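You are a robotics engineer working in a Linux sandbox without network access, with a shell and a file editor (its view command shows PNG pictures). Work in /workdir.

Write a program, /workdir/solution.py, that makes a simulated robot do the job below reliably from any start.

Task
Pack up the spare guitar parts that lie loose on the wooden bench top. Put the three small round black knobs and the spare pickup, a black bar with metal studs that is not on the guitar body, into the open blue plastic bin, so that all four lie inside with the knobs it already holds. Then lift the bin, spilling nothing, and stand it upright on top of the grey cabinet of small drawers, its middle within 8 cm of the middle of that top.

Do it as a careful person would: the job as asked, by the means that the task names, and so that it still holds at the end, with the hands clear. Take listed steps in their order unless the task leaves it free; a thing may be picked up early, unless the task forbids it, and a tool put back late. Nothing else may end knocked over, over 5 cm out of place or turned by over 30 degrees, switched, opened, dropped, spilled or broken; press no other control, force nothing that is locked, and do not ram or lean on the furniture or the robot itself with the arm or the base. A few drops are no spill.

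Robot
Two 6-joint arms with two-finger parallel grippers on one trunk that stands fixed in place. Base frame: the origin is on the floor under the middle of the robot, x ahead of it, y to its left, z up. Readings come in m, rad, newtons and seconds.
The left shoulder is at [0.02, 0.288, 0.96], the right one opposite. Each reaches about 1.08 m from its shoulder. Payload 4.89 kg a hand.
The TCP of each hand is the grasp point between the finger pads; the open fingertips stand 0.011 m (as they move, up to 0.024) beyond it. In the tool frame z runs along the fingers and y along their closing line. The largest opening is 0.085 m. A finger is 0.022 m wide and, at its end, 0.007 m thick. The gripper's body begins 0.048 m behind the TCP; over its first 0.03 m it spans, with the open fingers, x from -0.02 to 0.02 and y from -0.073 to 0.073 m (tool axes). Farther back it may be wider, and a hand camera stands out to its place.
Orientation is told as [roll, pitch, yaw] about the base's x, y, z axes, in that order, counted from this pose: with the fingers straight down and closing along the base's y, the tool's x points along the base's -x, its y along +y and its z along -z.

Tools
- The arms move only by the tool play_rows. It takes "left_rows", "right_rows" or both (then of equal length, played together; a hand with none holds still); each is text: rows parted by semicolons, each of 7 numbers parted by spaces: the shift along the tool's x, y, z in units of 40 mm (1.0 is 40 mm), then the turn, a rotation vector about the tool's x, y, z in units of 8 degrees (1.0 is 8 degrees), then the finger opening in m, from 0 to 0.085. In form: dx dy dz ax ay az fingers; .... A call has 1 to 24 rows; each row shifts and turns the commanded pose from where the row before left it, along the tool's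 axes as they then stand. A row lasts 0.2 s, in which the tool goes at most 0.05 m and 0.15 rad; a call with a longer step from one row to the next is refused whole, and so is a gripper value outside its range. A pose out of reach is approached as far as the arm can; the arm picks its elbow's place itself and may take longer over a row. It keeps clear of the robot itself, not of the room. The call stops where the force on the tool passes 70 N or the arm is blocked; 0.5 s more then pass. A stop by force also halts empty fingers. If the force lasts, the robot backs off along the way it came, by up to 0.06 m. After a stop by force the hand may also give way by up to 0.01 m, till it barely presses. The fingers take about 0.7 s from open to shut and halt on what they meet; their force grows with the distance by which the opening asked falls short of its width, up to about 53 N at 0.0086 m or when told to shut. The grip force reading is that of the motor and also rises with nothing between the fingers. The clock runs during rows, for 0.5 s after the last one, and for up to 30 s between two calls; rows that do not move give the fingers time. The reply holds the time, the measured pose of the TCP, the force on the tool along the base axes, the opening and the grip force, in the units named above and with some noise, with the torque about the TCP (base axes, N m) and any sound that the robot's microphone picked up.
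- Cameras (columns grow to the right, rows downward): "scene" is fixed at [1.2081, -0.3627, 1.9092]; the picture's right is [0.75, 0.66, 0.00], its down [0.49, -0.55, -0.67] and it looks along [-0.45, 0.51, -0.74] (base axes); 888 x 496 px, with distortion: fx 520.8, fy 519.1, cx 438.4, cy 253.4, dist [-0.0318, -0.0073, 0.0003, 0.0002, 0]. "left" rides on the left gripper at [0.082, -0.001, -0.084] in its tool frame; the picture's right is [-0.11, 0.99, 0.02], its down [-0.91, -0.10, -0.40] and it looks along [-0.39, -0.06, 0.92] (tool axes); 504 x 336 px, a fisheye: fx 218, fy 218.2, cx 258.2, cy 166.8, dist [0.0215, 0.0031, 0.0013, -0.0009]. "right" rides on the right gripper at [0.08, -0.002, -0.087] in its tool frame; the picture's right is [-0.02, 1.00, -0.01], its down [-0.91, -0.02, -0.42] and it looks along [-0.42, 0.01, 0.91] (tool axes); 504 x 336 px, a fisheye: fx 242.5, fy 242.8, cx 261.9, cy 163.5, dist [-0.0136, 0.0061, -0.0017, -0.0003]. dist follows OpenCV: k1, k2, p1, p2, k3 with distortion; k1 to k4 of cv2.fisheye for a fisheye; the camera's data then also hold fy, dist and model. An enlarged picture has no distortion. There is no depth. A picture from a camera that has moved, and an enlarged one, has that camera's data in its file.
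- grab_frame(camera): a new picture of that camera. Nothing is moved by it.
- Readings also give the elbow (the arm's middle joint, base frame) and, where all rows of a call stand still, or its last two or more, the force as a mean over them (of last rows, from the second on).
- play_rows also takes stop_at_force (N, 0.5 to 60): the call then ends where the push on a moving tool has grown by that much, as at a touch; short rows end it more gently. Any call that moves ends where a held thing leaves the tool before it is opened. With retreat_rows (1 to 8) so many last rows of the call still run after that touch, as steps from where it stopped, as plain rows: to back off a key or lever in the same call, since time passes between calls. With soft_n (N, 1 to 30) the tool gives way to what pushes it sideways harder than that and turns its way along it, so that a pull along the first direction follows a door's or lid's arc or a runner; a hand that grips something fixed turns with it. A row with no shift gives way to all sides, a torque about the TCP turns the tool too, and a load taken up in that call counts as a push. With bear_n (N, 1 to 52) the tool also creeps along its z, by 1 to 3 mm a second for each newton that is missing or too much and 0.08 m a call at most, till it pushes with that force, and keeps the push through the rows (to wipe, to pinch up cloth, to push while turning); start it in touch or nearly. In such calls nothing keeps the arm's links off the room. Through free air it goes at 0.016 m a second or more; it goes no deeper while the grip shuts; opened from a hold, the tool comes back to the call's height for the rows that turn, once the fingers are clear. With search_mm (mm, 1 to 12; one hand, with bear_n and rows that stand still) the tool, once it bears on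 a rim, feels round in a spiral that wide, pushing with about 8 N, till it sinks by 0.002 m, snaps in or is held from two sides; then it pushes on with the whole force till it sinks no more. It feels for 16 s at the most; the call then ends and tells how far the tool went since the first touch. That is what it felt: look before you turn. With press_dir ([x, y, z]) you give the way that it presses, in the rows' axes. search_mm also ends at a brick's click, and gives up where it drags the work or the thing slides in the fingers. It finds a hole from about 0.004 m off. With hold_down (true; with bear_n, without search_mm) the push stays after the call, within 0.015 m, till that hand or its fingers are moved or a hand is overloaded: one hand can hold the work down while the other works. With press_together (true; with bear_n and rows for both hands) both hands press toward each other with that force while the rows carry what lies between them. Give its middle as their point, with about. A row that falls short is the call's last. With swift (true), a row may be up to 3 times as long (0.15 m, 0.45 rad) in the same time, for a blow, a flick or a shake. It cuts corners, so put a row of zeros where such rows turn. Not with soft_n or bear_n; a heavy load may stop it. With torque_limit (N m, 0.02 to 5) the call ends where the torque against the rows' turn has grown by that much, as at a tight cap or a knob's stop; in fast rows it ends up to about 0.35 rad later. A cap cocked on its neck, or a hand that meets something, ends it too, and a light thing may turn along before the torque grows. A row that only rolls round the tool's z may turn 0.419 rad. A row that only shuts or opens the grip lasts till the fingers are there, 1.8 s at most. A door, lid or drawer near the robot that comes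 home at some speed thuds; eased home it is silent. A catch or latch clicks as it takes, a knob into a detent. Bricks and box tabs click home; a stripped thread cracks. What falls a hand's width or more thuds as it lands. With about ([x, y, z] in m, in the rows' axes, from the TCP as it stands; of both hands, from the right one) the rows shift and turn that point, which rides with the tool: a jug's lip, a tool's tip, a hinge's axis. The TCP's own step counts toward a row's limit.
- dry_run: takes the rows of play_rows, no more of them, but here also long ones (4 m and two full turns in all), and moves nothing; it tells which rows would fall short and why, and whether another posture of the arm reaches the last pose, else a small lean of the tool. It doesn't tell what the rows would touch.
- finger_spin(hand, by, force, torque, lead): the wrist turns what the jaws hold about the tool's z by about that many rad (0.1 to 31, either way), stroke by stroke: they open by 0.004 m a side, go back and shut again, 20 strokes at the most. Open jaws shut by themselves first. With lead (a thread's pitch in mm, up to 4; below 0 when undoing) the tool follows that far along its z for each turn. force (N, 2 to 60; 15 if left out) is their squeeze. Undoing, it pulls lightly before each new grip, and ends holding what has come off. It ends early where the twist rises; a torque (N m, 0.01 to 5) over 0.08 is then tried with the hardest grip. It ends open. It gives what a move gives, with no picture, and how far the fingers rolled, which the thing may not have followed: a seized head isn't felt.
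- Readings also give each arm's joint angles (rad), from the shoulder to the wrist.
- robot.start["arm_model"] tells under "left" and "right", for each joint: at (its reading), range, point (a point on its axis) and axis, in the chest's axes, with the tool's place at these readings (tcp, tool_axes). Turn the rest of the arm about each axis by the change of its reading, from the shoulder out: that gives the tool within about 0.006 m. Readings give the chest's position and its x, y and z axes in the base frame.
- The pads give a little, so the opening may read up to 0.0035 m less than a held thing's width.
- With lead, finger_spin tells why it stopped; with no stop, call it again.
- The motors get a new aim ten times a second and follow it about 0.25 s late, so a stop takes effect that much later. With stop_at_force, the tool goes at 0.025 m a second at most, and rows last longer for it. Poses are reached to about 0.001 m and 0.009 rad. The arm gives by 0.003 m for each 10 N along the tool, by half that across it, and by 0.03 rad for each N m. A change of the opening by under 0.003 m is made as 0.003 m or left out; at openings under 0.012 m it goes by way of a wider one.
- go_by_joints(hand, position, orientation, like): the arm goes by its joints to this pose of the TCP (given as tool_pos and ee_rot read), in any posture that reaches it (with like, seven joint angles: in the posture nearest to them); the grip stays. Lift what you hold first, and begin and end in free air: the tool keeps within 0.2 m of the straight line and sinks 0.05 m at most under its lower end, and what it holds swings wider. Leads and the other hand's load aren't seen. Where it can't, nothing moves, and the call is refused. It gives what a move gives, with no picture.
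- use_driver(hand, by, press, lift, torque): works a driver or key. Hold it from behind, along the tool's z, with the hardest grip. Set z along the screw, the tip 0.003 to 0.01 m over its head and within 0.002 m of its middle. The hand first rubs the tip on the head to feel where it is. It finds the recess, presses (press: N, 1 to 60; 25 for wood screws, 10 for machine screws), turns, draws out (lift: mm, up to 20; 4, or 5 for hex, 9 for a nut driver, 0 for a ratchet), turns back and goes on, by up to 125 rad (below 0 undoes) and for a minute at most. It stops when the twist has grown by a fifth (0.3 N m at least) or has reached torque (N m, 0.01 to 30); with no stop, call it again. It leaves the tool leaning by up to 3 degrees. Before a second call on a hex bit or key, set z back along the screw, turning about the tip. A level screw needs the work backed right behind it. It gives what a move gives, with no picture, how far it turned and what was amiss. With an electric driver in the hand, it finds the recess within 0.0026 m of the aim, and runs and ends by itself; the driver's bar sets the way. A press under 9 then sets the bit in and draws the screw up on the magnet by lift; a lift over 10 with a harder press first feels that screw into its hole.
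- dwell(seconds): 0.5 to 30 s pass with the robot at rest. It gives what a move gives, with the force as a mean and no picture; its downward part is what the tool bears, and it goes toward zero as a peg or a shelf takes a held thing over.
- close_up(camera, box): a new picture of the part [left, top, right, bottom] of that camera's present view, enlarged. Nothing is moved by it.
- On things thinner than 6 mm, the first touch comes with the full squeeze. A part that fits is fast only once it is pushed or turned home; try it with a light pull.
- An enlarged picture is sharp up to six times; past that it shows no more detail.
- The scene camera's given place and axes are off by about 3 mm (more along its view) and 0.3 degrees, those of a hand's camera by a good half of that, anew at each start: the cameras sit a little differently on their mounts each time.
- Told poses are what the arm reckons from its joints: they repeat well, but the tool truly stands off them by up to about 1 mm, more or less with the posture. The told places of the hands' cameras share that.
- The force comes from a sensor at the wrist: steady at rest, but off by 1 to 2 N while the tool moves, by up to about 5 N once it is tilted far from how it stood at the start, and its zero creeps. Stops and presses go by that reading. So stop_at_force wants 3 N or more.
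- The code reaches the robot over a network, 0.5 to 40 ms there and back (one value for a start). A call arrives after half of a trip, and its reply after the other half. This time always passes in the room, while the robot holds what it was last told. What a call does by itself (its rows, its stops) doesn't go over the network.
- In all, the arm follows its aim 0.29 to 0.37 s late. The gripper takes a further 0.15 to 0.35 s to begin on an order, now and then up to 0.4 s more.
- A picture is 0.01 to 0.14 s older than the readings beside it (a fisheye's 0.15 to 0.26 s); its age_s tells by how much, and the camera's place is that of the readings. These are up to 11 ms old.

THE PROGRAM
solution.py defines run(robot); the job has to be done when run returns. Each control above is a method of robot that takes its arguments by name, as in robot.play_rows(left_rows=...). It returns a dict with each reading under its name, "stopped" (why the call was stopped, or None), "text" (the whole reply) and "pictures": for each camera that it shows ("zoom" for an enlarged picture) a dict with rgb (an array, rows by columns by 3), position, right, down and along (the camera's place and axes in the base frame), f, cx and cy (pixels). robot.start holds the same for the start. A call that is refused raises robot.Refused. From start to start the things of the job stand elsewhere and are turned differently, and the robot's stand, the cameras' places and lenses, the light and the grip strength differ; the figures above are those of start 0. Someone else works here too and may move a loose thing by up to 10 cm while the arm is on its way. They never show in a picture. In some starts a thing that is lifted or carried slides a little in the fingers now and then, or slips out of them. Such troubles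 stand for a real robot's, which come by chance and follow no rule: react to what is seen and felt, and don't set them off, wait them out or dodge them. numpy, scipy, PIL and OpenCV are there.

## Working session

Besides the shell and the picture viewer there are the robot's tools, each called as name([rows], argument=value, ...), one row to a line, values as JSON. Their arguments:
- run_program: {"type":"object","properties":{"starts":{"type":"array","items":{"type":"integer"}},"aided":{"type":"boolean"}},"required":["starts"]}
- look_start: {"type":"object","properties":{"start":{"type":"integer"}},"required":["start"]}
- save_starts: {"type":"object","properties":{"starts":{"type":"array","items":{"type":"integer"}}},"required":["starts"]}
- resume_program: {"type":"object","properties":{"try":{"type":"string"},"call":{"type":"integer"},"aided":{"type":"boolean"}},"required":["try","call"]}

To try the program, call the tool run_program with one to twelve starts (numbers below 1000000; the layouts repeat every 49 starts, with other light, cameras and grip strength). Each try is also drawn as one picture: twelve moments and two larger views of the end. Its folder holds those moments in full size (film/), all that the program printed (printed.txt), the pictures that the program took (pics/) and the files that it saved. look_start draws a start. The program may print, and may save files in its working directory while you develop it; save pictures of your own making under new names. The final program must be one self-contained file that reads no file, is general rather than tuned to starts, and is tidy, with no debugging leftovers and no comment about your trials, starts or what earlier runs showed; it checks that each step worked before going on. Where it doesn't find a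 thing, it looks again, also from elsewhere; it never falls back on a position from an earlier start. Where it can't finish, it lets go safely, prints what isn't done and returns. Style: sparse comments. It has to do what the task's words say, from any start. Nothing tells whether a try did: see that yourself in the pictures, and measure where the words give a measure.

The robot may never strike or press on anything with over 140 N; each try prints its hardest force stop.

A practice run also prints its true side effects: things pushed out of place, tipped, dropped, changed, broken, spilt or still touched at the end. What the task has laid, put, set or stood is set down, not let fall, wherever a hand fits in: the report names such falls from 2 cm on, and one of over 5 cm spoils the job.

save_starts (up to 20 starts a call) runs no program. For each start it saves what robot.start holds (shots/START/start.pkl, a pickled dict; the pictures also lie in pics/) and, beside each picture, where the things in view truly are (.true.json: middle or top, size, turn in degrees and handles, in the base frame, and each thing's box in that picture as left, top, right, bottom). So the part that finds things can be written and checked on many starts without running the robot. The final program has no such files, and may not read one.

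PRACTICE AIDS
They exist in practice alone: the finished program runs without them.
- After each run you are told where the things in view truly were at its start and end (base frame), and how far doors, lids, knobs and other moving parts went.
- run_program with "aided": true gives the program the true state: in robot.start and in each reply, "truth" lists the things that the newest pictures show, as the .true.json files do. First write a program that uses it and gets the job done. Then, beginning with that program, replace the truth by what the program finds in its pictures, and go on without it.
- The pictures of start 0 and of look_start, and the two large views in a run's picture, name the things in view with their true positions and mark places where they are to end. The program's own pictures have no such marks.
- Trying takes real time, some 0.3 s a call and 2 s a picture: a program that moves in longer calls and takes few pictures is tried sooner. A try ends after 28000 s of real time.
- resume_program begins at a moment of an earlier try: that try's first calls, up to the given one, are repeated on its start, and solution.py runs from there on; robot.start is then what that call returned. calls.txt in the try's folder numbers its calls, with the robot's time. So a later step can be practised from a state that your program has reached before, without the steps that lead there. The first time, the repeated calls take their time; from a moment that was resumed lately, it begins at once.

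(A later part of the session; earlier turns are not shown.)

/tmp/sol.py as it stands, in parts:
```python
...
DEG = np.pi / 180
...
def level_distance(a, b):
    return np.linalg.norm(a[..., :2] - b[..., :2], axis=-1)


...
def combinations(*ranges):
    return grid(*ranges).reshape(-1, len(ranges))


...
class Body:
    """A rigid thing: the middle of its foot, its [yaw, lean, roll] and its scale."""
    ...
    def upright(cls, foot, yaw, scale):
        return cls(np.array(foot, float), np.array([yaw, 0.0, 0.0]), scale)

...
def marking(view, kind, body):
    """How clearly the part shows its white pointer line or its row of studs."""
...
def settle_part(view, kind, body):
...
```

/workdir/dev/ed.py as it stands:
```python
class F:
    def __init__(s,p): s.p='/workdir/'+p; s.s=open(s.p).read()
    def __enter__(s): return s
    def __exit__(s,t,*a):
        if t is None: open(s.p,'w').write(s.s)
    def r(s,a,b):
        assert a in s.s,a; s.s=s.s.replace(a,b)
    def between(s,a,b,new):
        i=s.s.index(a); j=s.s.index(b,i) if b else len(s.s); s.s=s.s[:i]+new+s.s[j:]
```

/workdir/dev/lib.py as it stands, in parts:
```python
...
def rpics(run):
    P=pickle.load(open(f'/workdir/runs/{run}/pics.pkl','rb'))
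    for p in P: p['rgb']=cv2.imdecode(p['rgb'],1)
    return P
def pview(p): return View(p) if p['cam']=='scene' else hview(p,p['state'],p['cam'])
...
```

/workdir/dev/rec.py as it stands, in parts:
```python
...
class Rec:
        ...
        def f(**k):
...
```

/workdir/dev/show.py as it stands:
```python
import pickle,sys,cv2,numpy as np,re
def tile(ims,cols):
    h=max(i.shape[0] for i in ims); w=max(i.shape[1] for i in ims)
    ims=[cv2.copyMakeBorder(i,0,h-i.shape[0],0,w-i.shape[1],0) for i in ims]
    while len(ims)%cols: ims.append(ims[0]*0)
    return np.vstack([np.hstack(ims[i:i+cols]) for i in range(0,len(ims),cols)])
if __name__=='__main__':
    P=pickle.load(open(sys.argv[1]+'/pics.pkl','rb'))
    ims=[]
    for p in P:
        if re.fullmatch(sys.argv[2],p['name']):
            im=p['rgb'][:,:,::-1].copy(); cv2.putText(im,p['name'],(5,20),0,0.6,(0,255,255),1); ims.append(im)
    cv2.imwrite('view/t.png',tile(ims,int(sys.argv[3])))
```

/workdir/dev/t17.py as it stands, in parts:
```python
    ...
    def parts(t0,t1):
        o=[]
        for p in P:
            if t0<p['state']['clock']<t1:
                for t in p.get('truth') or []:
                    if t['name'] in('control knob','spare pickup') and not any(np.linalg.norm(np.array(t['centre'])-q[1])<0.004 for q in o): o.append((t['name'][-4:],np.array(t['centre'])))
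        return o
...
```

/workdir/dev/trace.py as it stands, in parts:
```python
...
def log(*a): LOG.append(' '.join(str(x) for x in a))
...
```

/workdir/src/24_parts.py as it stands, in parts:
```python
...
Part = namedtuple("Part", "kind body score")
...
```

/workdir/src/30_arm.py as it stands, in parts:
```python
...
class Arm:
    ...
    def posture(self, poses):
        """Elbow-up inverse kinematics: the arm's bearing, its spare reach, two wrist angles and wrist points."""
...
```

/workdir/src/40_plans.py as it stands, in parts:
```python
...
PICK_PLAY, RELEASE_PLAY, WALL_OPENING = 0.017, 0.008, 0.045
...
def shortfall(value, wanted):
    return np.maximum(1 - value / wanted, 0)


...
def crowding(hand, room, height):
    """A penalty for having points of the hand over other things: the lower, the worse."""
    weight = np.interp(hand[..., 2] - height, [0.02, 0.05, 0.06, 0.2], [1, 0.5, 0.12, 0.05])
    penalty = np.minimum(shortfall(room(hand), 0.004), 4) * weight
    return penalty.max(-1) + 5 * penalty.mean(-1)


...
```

```bash
cd /workdir && cat src/40_plans.py; cat dev/v.py
```

```text
# ---------------------------------------------------------------- planning

Choice = namedtuple("Choice", "cost pose")
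Transfer = namedtuple("Transfer", "cost arm part pose")
Carry = namedtuple("Carry", "cost arm start end")
Pinch = namedtuple("Pinch", "width gap row half_size")  # gap: tips over the bench; row: preferred x in the bin
PINCHES = {"knob": Pinch(0.0215, 0.005, -0.088, (KNOB_RADIUS, KNOB_RADIUS, KNOB_HEIGHT / 2)),
           "pickup": Pinch(0.02, 0.006, -0.045, (PICKUP_X, PICKUP_Y, PICKUP_HEIGHT / 2))}
PICK_PLAY, RELEASE_PLAY, WALL_OPENING = 0.017, 0.008, 0.045
EASY_TRANSFER, EASY_CARRY = 4.5, 3.5  # costs from which a better place for the bin is sought first


def by_cost(choice):
    return choice.cost


def shortfall(value, wanted):
    return np.maximum(1 - value / wanted, 0)


def cheapest(cost, poses, possible):
    if not possible.any():
        return Choice(np.inf, None)
    best = np.where(possible, cost, np.inf).argmin()
    return Choice(cost[best], poses[best])


def part_hull(part):
    """Points round the part's bottom, then the same round its top."""
    x, y, z = PINCHES[part.kind].half_size
    if part.kind == "knob":
        ring = heading(np.arange(8) * np.pi / 4)
    else:
        ring = combinations(np.linspace(-1, 1, 8), [-1, 1], [0])
    return part.body.to_world(np.vstack([ring, ring + 2 * UP]) * [x, y, z])


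def crowding(hand, room, height):
    """A penalty for having points of the hand over other things: the lower, the worse."""
    weight = np.interp(hand[..., 2] - height, [0.02, 0.05, 0.06, 0.2], [1, 0.5, 0.12, 0.05])
    penalty = np.minimum(shortfall(room(hand), 0.004), 4) * weight
    return penalty.max(-1) + 5 * penalty.mean(-1)


def plan_pick(arm, part, lean, bin_, room, failed):
    body, pinch = part.body, PINCHES[part.kind]
    width = pinch.width * body.scale
    yaw, aside = combinations(body.yaw + np.arange(0, 360, 10 if part.kind == "knob" else 180) * DEG,
                              [-0.004, 0, 0.004]).T
    poses = np.outer(yaw, [0, 0, 0, 1, 0, 0]) + [0, 0, 0, 0, lean, 0]
    pad = tool_to_world(poses, UP * tip_length(width) + [(0, 0, -0.005), (0.008, 0, 0), (-0.008, 0, 0)])
    poses[:, :3] = body.foot + aside[:, None] * heading(yaw) - pad[:, 0]
    poses[:, 2] = body.foot[2] + pinch.gap - pad[..., 2].min(1)
    hand = tool_to_world(poses, arm.outline(width + PICK_PLAY))
    from_bin = distance_to_bin(bin_, hand).min(1)
    slack = np.minimum(arm.slack(poses), arm.slack(shifted(poses, UP * 0.16)))
    cost = (3 * lean ** 2 + 60 * abs(aside) + 0.5 * crowding(hand, room, body.foot[2]) + 2 * shortfall(from_bin, 0.025)
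            + shortfall(slack, 0.03) + 0.05 * abs(arm.posture(poses).twist))
    for pose in failed:
        cost += (level_distance(pose, poses) < 0.03) * (0.5 + np.cos(2 * (yaw - pose[3])) + 0.2 * np.cos(yaw - pose[3]))
    return cheapest(cost, poses, (from_bin > 0.006) & (slack > 0) & (arm.from_cabinet(poses) > 0))


def plan_drag(arm, part, bin_, room):
    """Where shut fingers press on the part's top, and where they slide it to so that it lies free."""
    way, length, turn = combinations(np.arange(0, 360, 15) * DEG, [0.03, 0.045, 0.06], [0, np.pi]).T
    shifts = length[:, None] * heading(way)
    top = part_hull(part).max(0)[2] + tip_length(0)
    starts = np.column_stack([at_height(part.body.foot + 0.005 * heading(way), top), way + turn, 0 * way, 0 * way])
    ends, hulls = shifted(starts, shifts), part_hull(part) + shifts[:, None]
    hand = tool_to_world(starts, arm.outline(0))
    around = np.minimum(room(hulls), 0.5 * distance_to_bin(bin_, hulls))
    cost = 6 * shortfall(around, 0.04).mean(1) + 10 * length + 0.2 * crowding(hand, room, part.body.foot[2])
    cost[(np.minimum(arm.slack(starts), arm.slack(ends)) < 0) | (distance_to_bin(bin_, hand).min(1) < 0.006)] = np.inf
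    return Carry(cost.min(), arm, starts[cost.argmin()], ends[cost.argmin()])


def plan_release(arm, kind, held, bin_, floor_room, failed=()):
    """Where to let go of the points `held` (tool axes): low over free floor, with the hand clear of the walls."""
    opening, row = PINCHES[kind].width * bin_.scale + RELEASE_PLAY, PINCHES[kind].row
    angles = combinations(np.arange(-180, 180, 15), np.arange(-30, 31, 6), np.arange(-24, 25, 6)) * DEG
    angles = angles[np.hypot(angles[:, 1], angles[:, 2]) < 32 * DEG]
    turn = np.swapaxes(rotation(angles) @ FINGERS_DOWN, 1, 2)
    middle, half = held.mean(0), len(held) // 2
    part, hand = (held - middle) @ turn, (arm.outline(opening) - middle) @ turn
    tips = (combinations([-0.011, 0, 0.011], np.outer([-1, 1], opening / 2 + np.array([0, 0.012])).ravel(),
                         [tip_length(opening)]) - middle) @ turn
    both = np.concatenate([part, hand], 1)
    rise = part[:, half] - part[:, 0]
    tilt = np.arccos(np.clip(unit(rise)[:, 2], -1, 1))
    places = combinations(np.arange(-0.105, 0.09, 0.006), np.arange(-0.056, 0.057, 0.004), [0])
    places = places[np.argsort(shortfall(floor_room(places), 0.012) + places[:, 0])[:330]] * bin_.scale
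    inner = (np.array([BIN_X, BIN_Y]) - BIN_WALL) * bin_.scale
    best = Choice(np.inf, None)
    for fall, fall_cost in ((0.004, 0), (0.009, 0.2), (0.014, 0.6), (0.018, 1.5), (0.03, 5)):
        if fall_cost > best.cost:
            break
        z = BIN_WALL * bin_.scale + np.linalg.norm(rise[0]) / 2 + fall
        inside = (both[..., 2:] + z < BIN_RIM * bin_.scale + 0.004) * both[..., :2]
        clearance = np.minimum(inner + places[:, :2] + inside.min(1)[:, None],
                               inner - places[:, :2] - inside.max(1)[:, None]).min(-1)
        off_floor = both[..., 2].min(1) + z > BIN_WALL * bin_.scale + 0.001
        way, place = np.nonzero((clearance > 0.002) & (off_floor & (tilt < 40 * DEG))[:, None])
        if not len(way):
            continue
        spots = places[place] + UP * z
        poses = np.hstack([bin_.to_world((spots - middle @ turn[way]) / bin_.scale), angles[way] + [bin_.yaw, 0, 0]])
        room = floor_room((spots[:, None] + part[way, :half]) / bin_.scale).min(1)
        tip_room = floor_room((spots[:, None] + tips[way]) / bin_.scale)
        tip_room = np.maximum(tip_room, tips[way, :, 2] + z - 0.025 * bin_.scale).min(1)
        cost = (fall_cost + 2.5 * shortfall(clearance[way, place], 0.009) + 1.5 * shortfall(room, 0.005)
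                + 0.5 * shortfall(tip_room, 0.004) + 2 * tilt[way] ** 2
                + 80 * np.clip(spots[:, 0] / bin_.scale - row, 0, 0.025))
        for pose in failed:
            cost += 2.0 * (level_distance(pose, poses) < 0.012) * (abs(wrap(poses[:, 3:] - pose[3:])).max(1) < 0.3)
        order = np.lexsort([cost, way])
        few = order[np.arange(len(way)) - np.searchsorted(way, way[order]) < 12]
        slack = np.minimum(arm.slack(poses[few]), arm.slack(shifted(poses[few], UP * 0.16)))
        best = min(best, cheapest(cost[few] + shortfall(slack, 0.025), poses[few], slack > 0), key=by_cost)
    return best


def plan_transfer(arm, part, bin_, room, floor_room, failed=()):
    """The pick that is best together with the release that it allows."""
    picks = [plan_pick(arm, part, lean, bin_, room, failed) for lean in np.arange(-36, 37, 12) * DEG]
    best = Transfer(np.inf, arm, part, None)
    for pick in sorted(picks, key=by_cost)[:3]:
        if pick.cost < best.cost:
            release = plan_release(arm, part.kind, world_to_tool(pick.pose, part_hull(part)), bin_, floor_room)
            if pick.cost + release.cost < best.cost:
                best = Transfer(pick.cost + release.cost, arm, part, pick.pose)
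    return best


def wall_grips(arm, scale):
    """Poses that pinch the rim of a bin standing at the origin, as deep as the hand fits, with their costs."""
    x, y = (BIN_X - BIN_WALL / 2) * scale, (BIN_Y - BIN_WALL / 2) * scale
    spots = [(-way * short, side * y, np.arccos(way), 70, 8 * short)
             for side in (-1, 1) for way in (-1, 1) for short in (0, 0.02, 0.035, 0.05)]
    spots += [(-x, 0, way * np.pi / 2, 20, 1.5) for way in (-1, 1)]  # only a steep grip bears the lever on the back
    bin_, hand = Body.upright(np.zeros(3), 0, scale), arm.outline(WALL_OPENING)
    depths = np.arange(0.02, -0.001, -0.002)
    grips, costs = [], []
    for *place, yaw, most_lean, cost in spots:
        for lean in np.arange(0, most_lean + 1, 5) * DEG:
            poses = np.array([[*place, BIN_RIM * scale - depth, yaw, lean, 0] for depth in depths])
            fits = distance_to_bin_walls(bin_, tool_to_world(poses, hand)).min(1) > 0.002
            if fits.any():
                grips.append(poses[fits.argmax()])
                costs.append(cost + 0.3 * lean + 1.2 * shortfall(depths[fits.argmax()], 0.02) ** 2)
    return np.array(grips), np.array(costs)


def at_stands(points, stands):
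    """The points, turned and moved to each stand [x, y, z, yaw]."""
    return points @ np.swapaxes(rotation(np.outer(stands[:, 3], [1, 0, 0])), 1, 2) + stands[:, None, :3]


def bin_footprints(stands, scale):
    return at_stands(scale * combinations(np.linspace(-BIN_X, BIN_X, 14), np.linspace(-BIN_Y, BIN_Y, 9), [0]), stands)


def grips_at(grips, stands):
    poses = np.tile(grips, (len(stands), 1, 1))
    poses[..., :3] = at_stands(grips[:, :3], stands)
    poses[..., 3] += stands[:, 3:]
    return poses


def headroom(arm, poses):
    """How far hand and wrist keep from the space over the cabinet that a shelf may take up."""
    def distance(points):
        local = arm.cabinet.to_local(points)
        return arm.cabinet.scale * box_distance(local, (-0.3, -0.04, CABINET_HEIGHT + 0.27), (2, 1, 2)).min(-1)

    spine = tool_to_world(poses, np.array([(-0.02, 0, -0.09), (-0.02, 0, -0.12), (0, 0, -0.16), (0, 0, -0.2)]))
    return np.minimum(distance(arm.posture(poses).joints) - 0.075, distance(spine) - 0.048)


def plan_carry(arm, bin_, stands, stand_costs, height, failed=()):
    """The best grip and stand to take the bin to, with its foot at this height on the way."""
    grips, costs = wall_grips(arm, bin_.scale)
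    starts = grips_at(grips, np.array([[*bin_.foot, bin_.yaw]]))[0]
    ends = grips_at(grips, stands)
    for pose in failed:
        costs += 0.6 * (level_distance(pose, starts) < 0.01) * (abs(starts[:, 4] - pose[4]) < 8 * DEG)
    lifted, arriving = shifted(starts, UP * min(0.06, height - bin_.foot[2])), at_height(ends, grips[:, 2] + height)
    start_slack = np.minimum(arm.slack(starts), arm.slack(lifted))
    end_slack = np.min([arm.slack(ends), arm.slack(arriving), headroom(arm, arriving)], axis=0)
    cost = costs + stand_costs[:, None] + 0.6 * shortfall(start_slack, 0.025) + 0.8 * shortfall(end_slack, 0.025)
    cost[(end_slack < 0) | (start_slack < 0)] = np.inf
    for stand, grip in zip(*np.unravel_index(np.argsort(cost, axis=None)[:200], cost.shape)):
        if np.isinf(cost[stand, grip]):
            break
        path = arm.route([lifted[grip], at_height(lifted[grip], arriving[stand, grip, 2]), arriving[stand, grip]], 0.03)
        if min(arm.slack(path).min(), headroom(arm, path).min()) > -0.003:
            return Carry(cost[stand, grip], arm, starts[grip], ends[stand, grip])
    return Carry(np.inf, arm, None, None)


def plan_shelving(arm, bin_, height, failed=()):
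    cabinet = arm.cabinet
    along, forward, turn = combinations(np.linspace(-0.04, 0.04, 5), [0, -0.015, -0.03], np.arange(0, 360, 5) * DEG).T
    feet = cabinet.to_world(np.stack([along, forward, np.full_like(along, CABINET_HEIGHT)], 1))
    costs = 8 * abs(along) + 15 * abs(forward) + 0.3 * abs(np.sin(turn))
    return plan_carry(arm, bin_, np.column_stack([feet, cabinet.yaw + turn]), costs, height, failed)


from lib import *
import re
P=rpics(sys.argv[1]); ims=[]
for i,p in enumerate(P):
    if re.search(sys.argv[2],'%d:%s:%s:%s'%(i,p['name'],p['cam'],'z' if p['zoom'] else 'w')):
        im=p['rgb'].copy()
        if im.shape[1]>504: im=cv2.resize(im,(504,int(504*im.shape[0]/im.shape[1])),interpolation=cv2.INTER_AREA)
        cv2.putText(im,f"{i} {p['name'][-22:]}",(5,20),0,0.7,(255,255,0),2); ims.append(im)
show(ims[:int(sys.argv[5]) if len(sys.argv)>5 else 16],int(sys.argv[3]),float(sys.argv[4]))
```

```bash
cd /workdir/dev && python v.py 029_start56 '^(49|51|79|81|85|87|91|93|97|99|103|105|111|113|117|119):' 4 0.8
```

```text
(no output)
```

View /workdir/view/t.png

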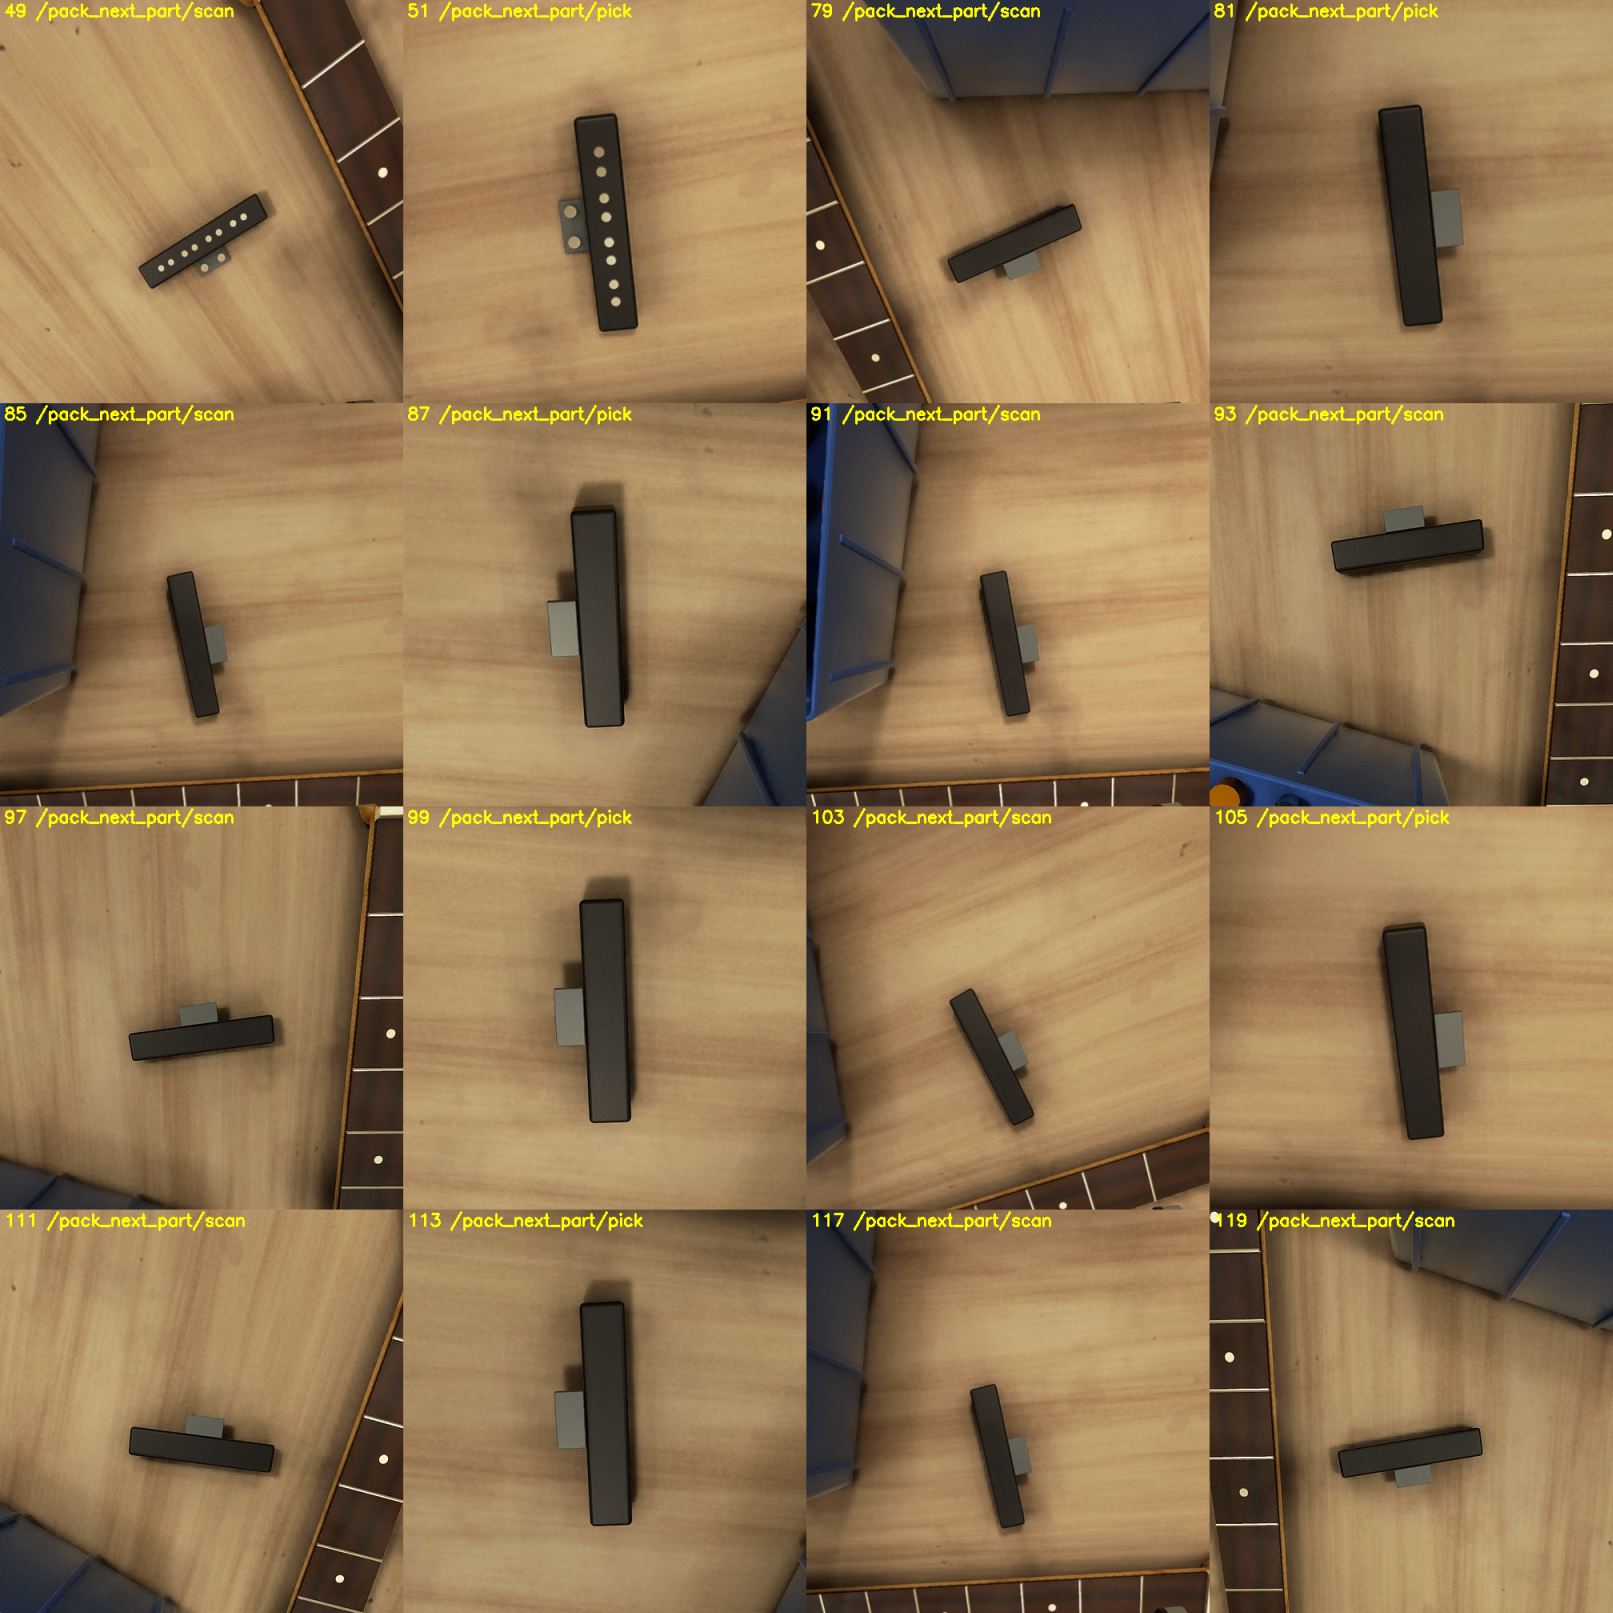

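```bash
cd /workdir && cat dev/lib.py | head -80; grep -n "Part" dev/trace.py; cat src/30_arm.py
```

```text
import glob,pickle,json,time,sys,types
sys.path.insert(0,'/workdir/dev')
from show import tile
_src=''.join(open(f).read() for f in sorted(glob.glob('/workdir/src/*.py')))
open('/tmp/sol.py','w').write(_src); sys.path.insert(0,'/tmp'); sys.dont_write_bytecode=True
from sol import *
import sol
np.set_printoptions(suppress=True,linewidth=200)
def load(s):
    d=pickle.load(open(f'/workdir/shots/{s}/start.pkl','rb'))
    return d,json.load(open(f'/workdir/shots/{s}/pics/000_scene.true.json'))['things']
def named(th,n): return [t for t in th if t['name']==n]
def true_bin(th):
    b=named(th,'knob bin')[0]
    h=np.array(b['handles'][0])-b['centre']
    return Body.upright([*b['centre'][:2],b['foot_top_z'][0]],np.arctan2(h[1],h[0]),b['size'][1]/0.2487)
def true_cab(th):
    c=named(th,'parts cabinet top')[0]; k=c['size'][0]/0.41
    return Body.upright(np.array(c['top'])-UP*k*0.317,c['yaw']*DEG,k)
def err(a,b): return '%s yaw %.1f s %.3f'%(((a.foot-b.foot)*1000).round(1),wrap(a.yaw-b.yaw)/DEG,a.scale-b.scale)
def tpose(d,h):
    r=d[h+'_ee_rot']; return np.array([*d[h+'_tool_pos'],r[2],-r[1],r[0]])
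def hview(pic,d,h):
    f=finger_points(d[h+'_width']); p=tpose(d,h)
    return View(pic,[tool_to_world(p,c) for c in (f,f*[1,-1,1],combinations([-0.02,0.02],[-0.04,0.04],[-0.048,-0.08]))])
def start_views(d): return [View(d['pictures']['scene'])]+[hview(d['pictures'][h],d,h) for h in('left','right')]
def rpics(run):
    P=pickle.load(open(f'/workdir/runs/{run}/pics.pkl','rb'))
    for p in P: p['rgb']=cv2.imdecode(p['rgb'],1)
    return P
def pview(p): return View(p) if p['cam']=='scene' else hview(p,p['state'],p['cam'])
def show(ims,cols=4,k=1.0):
    im=tile([np.clip(i,0,255).astype(np.uint8) for i in ims],cols)
    if k!=1: im=cv2.resize(im,None,fx=k,fy=k,interpolation=cv2.INTER_AREA)
    cv2.imwrite('/workdir/view/t.png',im[:,:,::-1])
RUNS=[(int(r.split('start')[1]),r.split('/')[-1]) for r in sorted(glob.glob('/workdir/runs/00[67]_*')) if r[-7:]!='_start6']
def fake_arms(d,B):
    rob=types.SimpleNamespace(start=d); A=[Arm(rob,n) for n in('left','right')]
    for a in A: a.keep_shoulder_off(B,0.003)
    for a,o in(A,A[::-1]): a.posts=o.resting_posts()
    return A
def true_parts(th,z,k):
    return [Part(kind,Body.upright([*t['centre'][:2],z],t['yaw']*DEG,k),2) for kind,n in(('knob','control knob'),('pickup','spare pickup')) for t in named(th,n)]
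def unplain(x):
    if isinstance(x,(tuple,list)) and len(x)==4 and isinstance(x[0],str) and x[0]=='B': return Body(np.array(x[1]),np.array(x[2]),x[3])
    if isinstance(x,dict): return {k:unplain(v) for k,v in x.items()}
    if isinstance(x,list): return [unplain(v) for v in x]
    return x
def snaps(run):
    S=unplain(pickle.load(open(f'/workdir/runs/{run}/snap.pkl','rb')))
    for s in S:
        B=Bench(s['corner']); n=B.bare.size
        B.bare=np.unpackbits(s['bare'])[:n].reshape(B.bare.shape)>0; B.charted=np.unpackbits(s['charted'])[:n].reshape(B.bare.shape)>0
        s['bench']=B; s['leads']=[Part(*l) for l in s['leads']]
    return S
7:    if isinstance(x,Part): return '%s[%.3f %.3f %.0f]%.2f'%(x.kind[0],*x.body.foot[:2],x.body.yaw/DEG,x.score)
8:    if isinstance(x,list) and x and isinstance(x[0],Part): x=[p for p in sorted(x,key=by_score)[::-1] if p.score>0.9]
# ---------------------------------------------------------------- the arms

Posture = namedtuple("Posture", "bearing radius spare swing twist joints")


class Arm:
    def __init__(self, robot, name):
        self.robot, self.name = robot, name
        self.side = 1 if name == "left" else -1
        self.reading = robot.start
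        model = robot.start["arm_model"][name]
        point, axis = np.array(model["point"]), np.array(model["axis"])
        self.base = point[0] + robot.start["chest position"]
        self.upper_arm, self.forearm = (np.linalg.norm(np.cross(point[b] - point[a], axis[1]))
                                        for a, b in ((1, 3), (3, 4)))
        self.wrist_offset = abs((point[5] - point[0]) @ axis[1])
        self.wrist_length = abs((point[6] - point[4]) @ axis[5])
        self.hand_length = abs((model["tcp"] - point[5]) @ axis[6])
        self.pose = self.measured
        self.opening = 0.085
        self.last_bearing = 110 * DEG
        self.posts = np.array([self.base * [1, -1, 1]])  # the feet of upright lines to keep away from
        self.unreached = []
        self.cabinet = None
        self.lens = (robot.start["pictures"][name]["position"] - self.pose[:3]) @ tool_axes(self.pose)

    @property
    def measured(self):
        roll, pitch, yaw = self.reading[self.name + "_ee_rot"]
        return np.array([*self.reading[self.name + "_tool_pos"], yaw, -pitch, roll])

    @property
    def width(self):
        return self.reading[self.name + "_width"]

    @property
    def shut_on_nothing(self):
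        return self.width <= 0.001

    def outline(self, opening):
        return hand_points(opening, self.lens)

    def posture(self, poses):
        """Elbow-up inverse kinematics: the arm's bearing, its spare reach, two wrist angles and wrist points."""
        axes = tool_axes(poses)
        x, z = axes[..., 0], axes[..., 2]
        wrist = poses[..., :3] - self.hand_length * z - self.base
        radius = np.hypot(wrist[..., 0], wrist[..., 1])
        bearing = np.arctan2(wrist[..., 1], wrist[..., 0])
        bearing = bearing + self.side * np.arcsin(np.minimum(self.wrist_offset / radius, 1))
        ahead, aside = heading(bearing), heading(bearing + np.pi / 2)
        link = unit(np.cross(z, aside))
        forearm_end = wrist - self.wrist_length * link + self.side * self.wrist_offset * aside
        return Posture(bearing=bearing, radius=radius,
                       spare=self.upper_arm + self.forearm - np.linalg.norm(forearm_end, axis=-1),
                       swing=np.arcsin(np.clip((z * aside).sum(-1), -1, 1)),
                       twist=np.arctan2((x * np.cross(z, link)).sum(-1), -(x * link).sum(-1)),
                       joints=np.stack([wrist, wrist - self.wrist_length * link, forearm_end], -2) + self.base)

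    def slack(self, poses):
        """How comfortably poses are reached, roughly in metres; negative where they are not."""
        posture = self.posture(poses)
        hand = tool_to_world(poses, np.array([0 * self.lens, self.lens]))
        to_posts = np.concatenate([hand, posture.joints], -2)[..., None, :] - self.posts
        to_posts[..., 2] = np.minimum(to_posts[..., 2], 0)
        unlike = [level_distance(poses, pose) + 0.1 * abs(wrap(poses[..., 3:] - pose[3:])).sum(-1) - 0.05
                  for pose in self.unreached[-3:]]
        return np.min([posture.spare - 0.008,
                       0.4 * (posture.radius - 0.225),
                       level_distance(hand, self.base).min(-1) - 0.2,
                       posture.joints[..., 0, 0] - 0.16,
                       0.1 * (57 * DEG - abs(self.side * posture.swing + 5 * DEG)),
                       0.1 * (165 * DEG - abs(posture.twist)),
                       0.2 * (66 * DEG + self.side * posture.bearing),
                       0.2 * (self.last_bearing - self.side * posture.bearing),
                       np.linalg.norm(to_posts, axis=-1).min((-2, -1)) - 0.21,
                       *unlike], axis=0)

    def from_cabinet(self, poses):
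        """How far hand and wrist keep in front of the cabinet, and so of the wall and its shelves."""
        if self.cabinet is None:
            return np.ones(poses.shape[:-1])
        points = np.concatenate([poses[..., None, :3], self.posture(poses).joints], -2)
        return self.cabinet.scale * (-CABINET_Y - self.cabinet.to_local(points)[..., 1]).min(-1) - 0.12

    def keep_shoulder_off(self, bench, margin):
        """Limit the outward swing where it would bring the shoulder's housing against the bench's edge."""
        depth = max(self.base[2] - bench.height - margin, 0)
        half_width = np.sqrt(max(0.06 ** 2 - depth ** 2, 0))
        bearings = np.arange(0, 110) * DEG
        housing = (self.base + (0.197 + margin) * heading(self.side * (bearings - np.pi / 2))
                   + half_width * heading(self.side * bearings))
        self.last_bearing = bearings[(bench.from_edge(housing) > 0) & (half_width > 0)].min(initial=110 * DEG)

    @property
    def rest_pose(self):
        direction = self.side * min(25 * DEG, self.last_bearing - 27 * DEG)
        return np.array([*(self.base + 0.35 * heading(direction) + 0.5 * UP), direction, 0, 0])

    def resting_posts(self):
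        """Where the hand and the upper arm rise up when the arm rests."""
        inward = heading(self.posture(self.rest_pose).bearing - self.side * np.pi / 2)
        return np.array([self.rest_pose[:3], self.base + 0.15 * inward])

    def unwound(self, pose):
        """The same pose, with the yaw that the last joint reaches without passing its limit."""
        posture = self.posture(pose)
        yaw = posture.bearing + posture.twist
        return np.array([*pose[:3], yaw + wrap(pose[3] - yaw), *pose[4:]])

    def route(self, poses, step):
        """Poses one row apart along straight legs, bent where these would leave the arm's reach."""
        corners = [self.unwound(np.asarray(pose, float)) for pose in poses]
        path = np.vstack([np.linspace(a, b, 60) for a, b in zip(corners, corners[1:])])
        ends = self.posture(path[[0, -1]])
        for _ in range(14):
            posture = self.posture(path)
            push = (np.minimum(posture.spare - min(0.012, *ends.spare), 0)
                    - np.minimum(posture.radius - min(0.34, *ends.radius), 0))
            path[:, :3] += push[:, None] * heading(posture.bearing)
        changes = np.diff(path, axis=0)
        effort = np.maximum(np.linalg.norm(changes[:, :3], axis=1), abs(changes[:, 3:]).sum(1) / 3.2) / step
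        progress = np.concatenate([[0], np.cumsum(effort + 1e-9)])
        marks = np.linspace(0, progress[-1], int(progress[-1]) + 2)
        return np.stack([np.interp(marks, progress, column) for column in path.T], 1)

    def _play(self, path, **options):
        axes = tool_axes(path)
        shifts = np.einsum("ni,nij->nj", np.diff(path[:, :3], axis=0), axes[:-1]) / 0.04
        turns = Rotation.from_matrix(np.swapaxes(axes[:-1], 1, 2) @ axes[1:]).as_rotvec() / (8 * DEG)
        rows = ";".join(" ".join(f"{value:.5f}" for value in (*shift, *turn, self.opening))
                        for shift, turn in zip(shifts, turns))
        self.reading = self.robot.play_rows(**{self.name + "_rows": rows}, **options)
        miss = self.measured - path[-1]
        miss[3:] = wrap(miss[3:])
        arrived = not self.reading["stopped"] and abs(miss[:3]).max() < 0.006 and abs(miss[3:]).max() < 0.06
        # Rows build on the commanded pose, which the readings only show with the joints' play.
        self.pose = path[-1] + (0.25 if arrived else 1) * miss
        return arrived

    def try_go(self, *poses, step=0.04, **options):
        path = self.route([self.pose, *poses], step)
        return all(self._play(path[i:i + 25], **options) for i in range(0, len(path) - 1, 24))

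    def go(self, *poses, **options):
        if self.try_go(*poses, **options):
            return
        if not self.reading["stopped"]:
            self.unreached.append(poses[-1])
            raise Setback(f"the {self.name} arm did not reach its aim")
        if "left the tool" in self.reading["stopped"]:
            raise Setback(f"what the {self.name} hand held has slipped out")
        raise Setback(f"the {self.name} arm was stopped on its way")

    def over(self, pose, height):
        """The pose, moved up or down until the hand's lowest point is at this height."""
        return shifted(pose, UP * (height - tool_to_world(pose, self.outline(0.02))[:, 2].min()))

    def way_to(self, pose, height):
        """The corners of a way on which the whole hand keeps above this height."""
        top = max(self.over(self.pose, height)[2], self.over(pose, height)[2], self.pose[2], pose[2])
        return at_height(self.pose, top), at_height(pose, top), pose

    def way_out(self, pose, height):
        """The corners of a low way from a pose at the cabinet: up to this height, then back towards the base."""
        height = max(height, pose[2] + 0.02)
        clear = shifted(at_height(pose, height), -0.04 * heading(pose[3]))
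        outside = shifted(clear, 0.3 * unit((self.base - pose[:3]) * [1, 1, 0]))
        return at_height(pose, max(height - 0.03, pose[2])), clear, outside

    def travel(self, pose, height):
        self.go(*self.way_to(pose, height))

    def feel_down(self, pose, force=4):
        """Go down until something is touched; returns the height that was left."""
        self.try_go(pose, step=0.005, stop_at_force=force)
        return self.pose[2] - pose[2]

    def settle(self):
        """Bear down lightly with a yielding wrist, so that what has touched down on an edge comes to stand flat."""
        down = -UP @ tool_axes(self.pose)
        self._play(np.tile(self.pose, (25, 1)), bear_n=8, soft_n=3, press_dir=down.tolist())
        self.pose = self.measured

    def grip(self, opening):
        self.opening = float(np.clip(opening, 0, 0.085))
        self._play(np.tile(self.pose, (3, 1)))
        return self.width

    def upward_force(self):
        self.reading = self.robot.dwell(seconds=0.6)
        return self.reading[self.name + "_force"][2]

    def view(self, picture, held=()):
        finger = finger_points(self.width)
        clouds = [finger, finger * [1, -1, 1], combinations([-0.02, 0.02], [-0.04, 0.04], [-0.048, -0.08]), *held]
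        return View(picture, [tool_to_world(self.measured, cloud) for cloud in clouds])

    def look(self, held=()):
        self.reading = self.robot.dwell(seconds=0.5)
        return self.view(self.robot.grab_frame(camera=self.name)["pictures"][self.name], held)

    def zoom(self, target, radius):
        """An enlarged picture of the ball of this radius around the target."""
        wide = self.look()
        middle, half = wide.project(target), wide.focal[0] * np.arctan(radius / np.linalg.norm(target - wide.position))
        box = np.clip([*(middle - half), *(middle + half)], 0, np.tile(wide.clear.shape[::-1], 2) - 1)
        return self.view(self.robot.close_up(camera=self.name, box=[int(v) for v in box])["pictures"]["zoom"])

    def viewpoint(self, target, direction, distance, lowest):
        """The cost and pose of the best view of the target, past the fingers and nearly along the direction."""
        angles = combinations(np.arange(-180, 180, 15), np.arange(-50, 71, 10), np.arange(-40, 41, 10)) * DEG
        axes = rotation(angles) @ FINGERS_DOWN
        sight = axes @ [-np.sin(11 * DEG), 0, np.cos(11 * DEG)]
        poses = np.hstack([target - distance * sight - axes @ self.lens, angles])
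        twist = self.posture(poses).twist
        cost = (np.arccos(np.clip(sight @ unit(direction), -1, 1)) + 0.15 * abs(angles[:, 2])
                + 0.04 * abs(twist - self.posture(self.pose).twist) + 0.02 * abs(twist)
                + 2 * np.maximum(-self.side * poses[:, 1] - 0.1 * poses[:, 0], 0))
        too_low = tool_to_world(poses, self.outline(0.085))[..., 2].min(1) < lowest
        cost[too_low | (self.slack(poses) < 0.005) | (self.from_cabinet(poses) < 0)] = np.inf
        return cost.min(), poses[cost.argmin()]
```

```bash
cd /workdir/dev && cat > t20.py <<'E'
from lib import *
import re,os
out=[]
for d in sorted(glob.glob('/workdir/runs/02[079]_*')):
    run=d.split('/')[-1]
    if not os.path.exists(d+'/pics.pkl'): continue
    L=open(d+'/log.txt').read()
    P=None; vals=[]
    for m in re.finditer(r' p(\d+) /pack_next_part/scan \(\. \[[^\]]* ([\d.]+) *\] 0.32 0.13.*-> \(p\[(\S+) (\S+) (\S+)\]',L):
        P=P or rpics(run)
        v=pview(P[int(m[1])-1]); s=float(re.search(r' s([\d.]+)\)',L)[1])
        b=settle_part(v,'pickup',Body.upright([float(m[3]),float(m[4]),float(m[2])],float(m[5])*DEG,s))
        vals.append(round(float(marking(v,'pickup',b)),2))
    print(run,vals)
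E
python t20.py
```

```text
020_start19 [1.1]
020_start20 [1.09]
020_start21 [1.09]
020_start22 [1.03]
020_start23 [0.97, 1.37, 1.16, 1.09]
020_start24 [1.09]
020_start27 [1.02, 0.04]
020_start28 [1.08]
020_start29 [1.2]
020_start30 [0.92, 1.04, 1.2, 0.91, 0.99, 0.96]
020_start31 [1.03, 0.97, 0.98]
020_start32 [1.19]
027_start0 [1.12]
027_start2 [1.06, 1.05]
027_start33 [1.21]
027_start34 [1.05]
027_start35 [0.99, 0.94]
027_start36 [1.04]
027_start37 [1.03]
027_start38 [1.1]
027_start55 [1.06]
027_start7 [1.16]
029_start35 [0.99]
029_start51 [1.06]
029_start56 [1.1, 0.04, 0.04, 0.04, 0.05, 0.05, 0.06, 0.04, 0.04, 0.04, 0.03, 0.03, 0.05, 0.03, 0.05, 0.05, 0.03, 0.05, 0.05, 0.04, 0.04, 0.05, 0.05, 0.04, 0.04]
029_start58 [1.06, 1.11]
029_start66 [0.86, 1.08]
029_start74 [1.11]
029_start79 [1.11]
029_start86 [1.09]
```

```bash
cd /workdir && cat > /tmp/e.py <<'E'
import sys; sys.path.insert(0,'dev')
from ed import F
with F('src/24_parts.py') as f:
    f.r('"kind body score")','"kind body score face_up")')
    f.r('''            parts.append(Part(kind, body, 2 * fit - 1 + min(marking(view, kind, body), 0.8)))
''','''            marks = marking(view, kind, body)
            parts.append(Part(kind, body, 2 * fit - 1 + min(marks, 0.8), marks > 0.5))
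''')
with F('src/40_plans.py') as f:
    f.r('''    yaw, aside = combinations(body.yaw + np.arange(0, 360, 10 if part.kind == "knob" else 180) * DEG,
                              [-0.004, 0, 0.004]).T
''','''    if part.kind == "knob":
        yaw, aside = combinations(np.arange(0, 360, 10) * DEG, [-0.004, 0, 0.004]).T
    else:
        yaw, aside = combinations(body.yaw + np.array([0, np.pi]), [-BESIDE_TAB, -0.004, 0, 0.004, BESIDE_TAB]).T
    best_aside = BESIDE_TAB if part.kind == "pickup" and not part.face_up else 0
''')
    f.r('''    cost = (3 * lean ** 2 + 60 * abs(aside) + 0.5 * crowding(hand, room, body.foot[2]) + 2 * shortfall(from_bin, 0.025)
            + shortfall(slack, 0.03) + 0.05 * abs(arm.posture(poses).twist))
    for pose in failed:
        cost += (level_distance(pose, poses) < 0.03) * (0.5''','''    cost = (3 * lean ** 2 + 60 * abs(abs(aside) - best_aside) + 0.5 * crowding(hand, room, body.foot[2])
            + 2 * shortfall(from_bin, 0.025) + shortfall(slack, 0.03) + 0.05 * abs(arm.posture(poses).twist))
    for pose in failed:
        cost += (level_distance(pose, poses) < 0.02) * (0.9''')
    f.r('''PICK_PLAY, RELEASE_PLAY,''','''BESIDE_TAB = 0.029  # from the pickup's middle; its side tab is in the fingers' way unless it lies face up
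PICK_PLAY, RELEASE_PLAY,''')
with F('dev/lib.py') as f:
    f.r("k),2) for kind","k),2,True) for kind")
    f.r("[Part(*l) for l","[Part(*(list(l)+[True])[:4]) for l")
E
python /tmp/e.py; grep -n "leads" dev/*.py | cut -c1-220; cat dev/resume.py; cat dev/t19.py
```

```text
dev/e2.py:73:        if callable(getattr(Job,n)) and n not in('__init__','work','next_step','use','scene','look_at','overviews','holds','parts_in','lay_out','loose_parts','in_reach','forget','follow_leads','withdraw','re
dev/e2.py:81:        if s.bench: SN.append(dict(clock=rec.state['clock'],bin=s.bin,corner=s.bench.corner,bare=np.packbits(s.bench.bare),charted=np.packbits(s.bench.charted),cabinet=s.cabinet,contents=s.contents,leads=lis
dev/lib.py:54:        s['bench']=B; s['leads']=[Part(*(list(l)+[True])[:4]) for l in s['leads']]
dev/resume.py:21:    j.cabinet=j.arms[0].cabinet=j.arms[1].cabinet=_s['cabinet']; j.contents=_s['contents']; j.leads=[Part(*l) for l in _s['leads']]
dev/trace.py:25:        if callable(getattr(Job,n)) and n not in('__init__','work','next_step','use','scene','look_at','overviews','holds','parts_in','lay_out','loose_parts','in_reach','forget','follow_leads','withdraw',
dev/trace.py:33:        if s.bench: SN.append(dict(clock=rec.state['clock'],bin=s.bin,corner=s.bench.corner,bare=np.packbits(s.bench.bare),charted=np.packbits(s.bench.charted),cabinet=s.cabinet,contents=s.contents,leads=
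# append to a dev build: carry on from a snapshot of an earlier run.  usage: python resume.py RUN CLOCK
import sys,pickle,base64,zlib
S=pickle.load(open(f'/workdir/runs/{sys.argv[1]}/snap.pkl','rb')); s=min(S,key=lambda s:abs(s['clock']-float(sys.argv[2])))
d=pickle.load(open(f"/workdir/shots/{int(sys.argv[1].split('start')[1])%49}/start.pkl",'rb'))
s['model']=d['arm_model']; s['to_pack']=eval(sys.argv[3])
blob=base64.b64encode(zlib.compress(pickle.dumps(s))).decode()
open('/tmp/res.py','w').write(f'''
import base64,zlib
def unplain(x):
    if isinstance(x,(tuple,list)) and len(x)==4 and isinstance(x[0],str) and x[0]=='B': return Body(np.array(x[1]),np.array(x[2]),x[3])
    if isinstance(x,dict): return {{k:unplain(v) for k,v in x.items()}}
    if isinstance(x,list): return [unplain(v) for v in x]
    return x
_s=unplain(pickle.loads(zlib.decompress(base64.b64decode("{blob}"))))
_init=Job.__init__
def _resumed(j,robot):
    robot.start=dict(robot.start); robot.start.setdefault('arm_model',_s['model']); robot.start.update(robot.dwell(seconds=0.5))
    robot.start['pictures']={{c:robot.grab_frame(camera=c)['pictures'][c] for c in('left','right')}}
    _init(j,robot); j.bin=_s['bin']; j.lay_out(_s['corner'],0.003); B=j.bench; n=B.bare.size
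    B.bare=np.unpackbits(_s['bare'])[:n].reshape(B.bare.shape)>0; B.charted=np.unpackbits(_s['charted'])[:n].reshape(B.bare.shape)>0
    j.cabinet=j.arms[0].cabinet=j.arms[1].cabinet=_s['cabinet']; j.contents=_s['contents']; j.leads=[Part(*l) for l in _s['leads']]
    j.failed_picks=_s['failed_picks']; j.to_pack=Counter(_s['to_pack']); j.surveys=1; j.arm=min(j.arms,key=lambda a:a.pose[2])
Job.__init__=_resumed
''')
print(s['clock'],[l for l in open(f'/workdir/runs/{sys.argv[1]}/calls.txt') if l.split()[1:2]==['%.1f'%s['clock']]])
from lib import *
import lib,glob,inspect
from multiprocessing import Pool
M=sys.modules[plan_release.__module__] if plan_release.__module__ in sys.modules else lib
SRC=open('/workdir/src/40_plans.py').read()
def one(a):
    run,var=a
    G=dict(plan_release.__globals__); src=SRC
    order,krow,prow,slope=var
    src=src.replace('-0.088,',f'{krow},').replace('0.006, -0.045,',f'0.006, {prow},').replace('35 * np.clip(spots[:, 0] / bin_.scale - row, 0, 0.05)',f'{slope} * np.clip(spots[:, 0] / bin_.scale - row, 0, {2/slope})' if slope!=35 else '35 * np.clip(spots[:, 0] / bin_.scale - row, 0, 0.05)')
    exec(src,G)
    s=int(run.split('start')[1]); d,th=load(s); S=[x for x in snaps(run) if x['cabinet']][0]; b=S['bin']; A=fake_arms(d,S['bench']); C=S['contents'].copy()
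    parts=true_parts(th,b.foot[2],b.scale)
    if order: parts=parts[::-1]
    out=[]
    for p in parts:
        fr=BIN_FLOOR.room(~C)
        t=min((G['plan_transfer'](a,p,b,lambda x:np.full(x.shape[:-1],0.1),fr) for a in A),key=by_cost)
        if t.pose is None: out.append([p.kind=='pickup',9,0,0,0,0,0]); continue
        held=world_to_tool(t.pose,part_hull(p)); r=G['plan_release'](t.arm,p.kind,held,b,fr)
        H=b.to_local(tool_to_world(r.pose,held)); o=PINCHES[p.kind].width*b.scale+RELEASE_PLAY
        tips=b.to_local(tool_to_world(r.pose,combinations([-0.011,0,0.011],np.outer([-1,1],o/2+np.array([0,0.012])).ravel(),[tip_length(o)])))
        out.append([p.kind=='pickup',t.cost,1000*fr(H[:len(H)//2]).min(),1000*np.maximum(fr(tips),tips[:,2]-0.025).min(),1000*distance_to_bin_walls(b,tool_to_world(r.pose,t.arm.outline(o))).min(),1000*(H[:,2].min()-0.003),1000*H[:,0].mean()])
        m=np.zeros(C.shape,np.uint8); cv2.fillConvexPoly(m,cv2.convexHull(np.int32(H[:,1::-1]/0.001+BIN_FLOOR.count)),1); C|=m>0
    return out
runs=[r.split('/')[-1] for r in sorted(glob.glob('/workdir/runs/020_*')+glob.glob('/workdir/runs/027_*')) if not r.endswith('55')][::-1][:16]
with Pool(2) as P:
  for var in eval(sys.argv[1]):
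    R=np.array(P.map(one,[(r,var) for r in runs])).reshape(-1,7); print(var,'unplannable',(R[:,1]==9).sum())
    for k in(0,1):
        Q=R[(R[:,0]==k)&(R[:,1]!=9)]; print('  ','kp'[k],'cost %.1f max %.1f >4.5:%d | room<0: %d <-3: %d | tips<0: %d <-3: %d | wall<4: %d <6: %d | fall %.0f | x %.0f max %.0f'%(Q[:,1].mean(),Q[:,1].max(),(Q[:,1]>4.5).sum(),(Q[:,2]<0).sum(),(Q[:,2]<-3).sum(),(Q[:,3]<0).sum(),(Q[:,3]<-3).sum(),(Q[:,4]<4).sum(),(Q[:,4]<6).sum(),Q[:,5].mean(),Q[:,6].mean(),Q[:,6].max()),flush=True)
```

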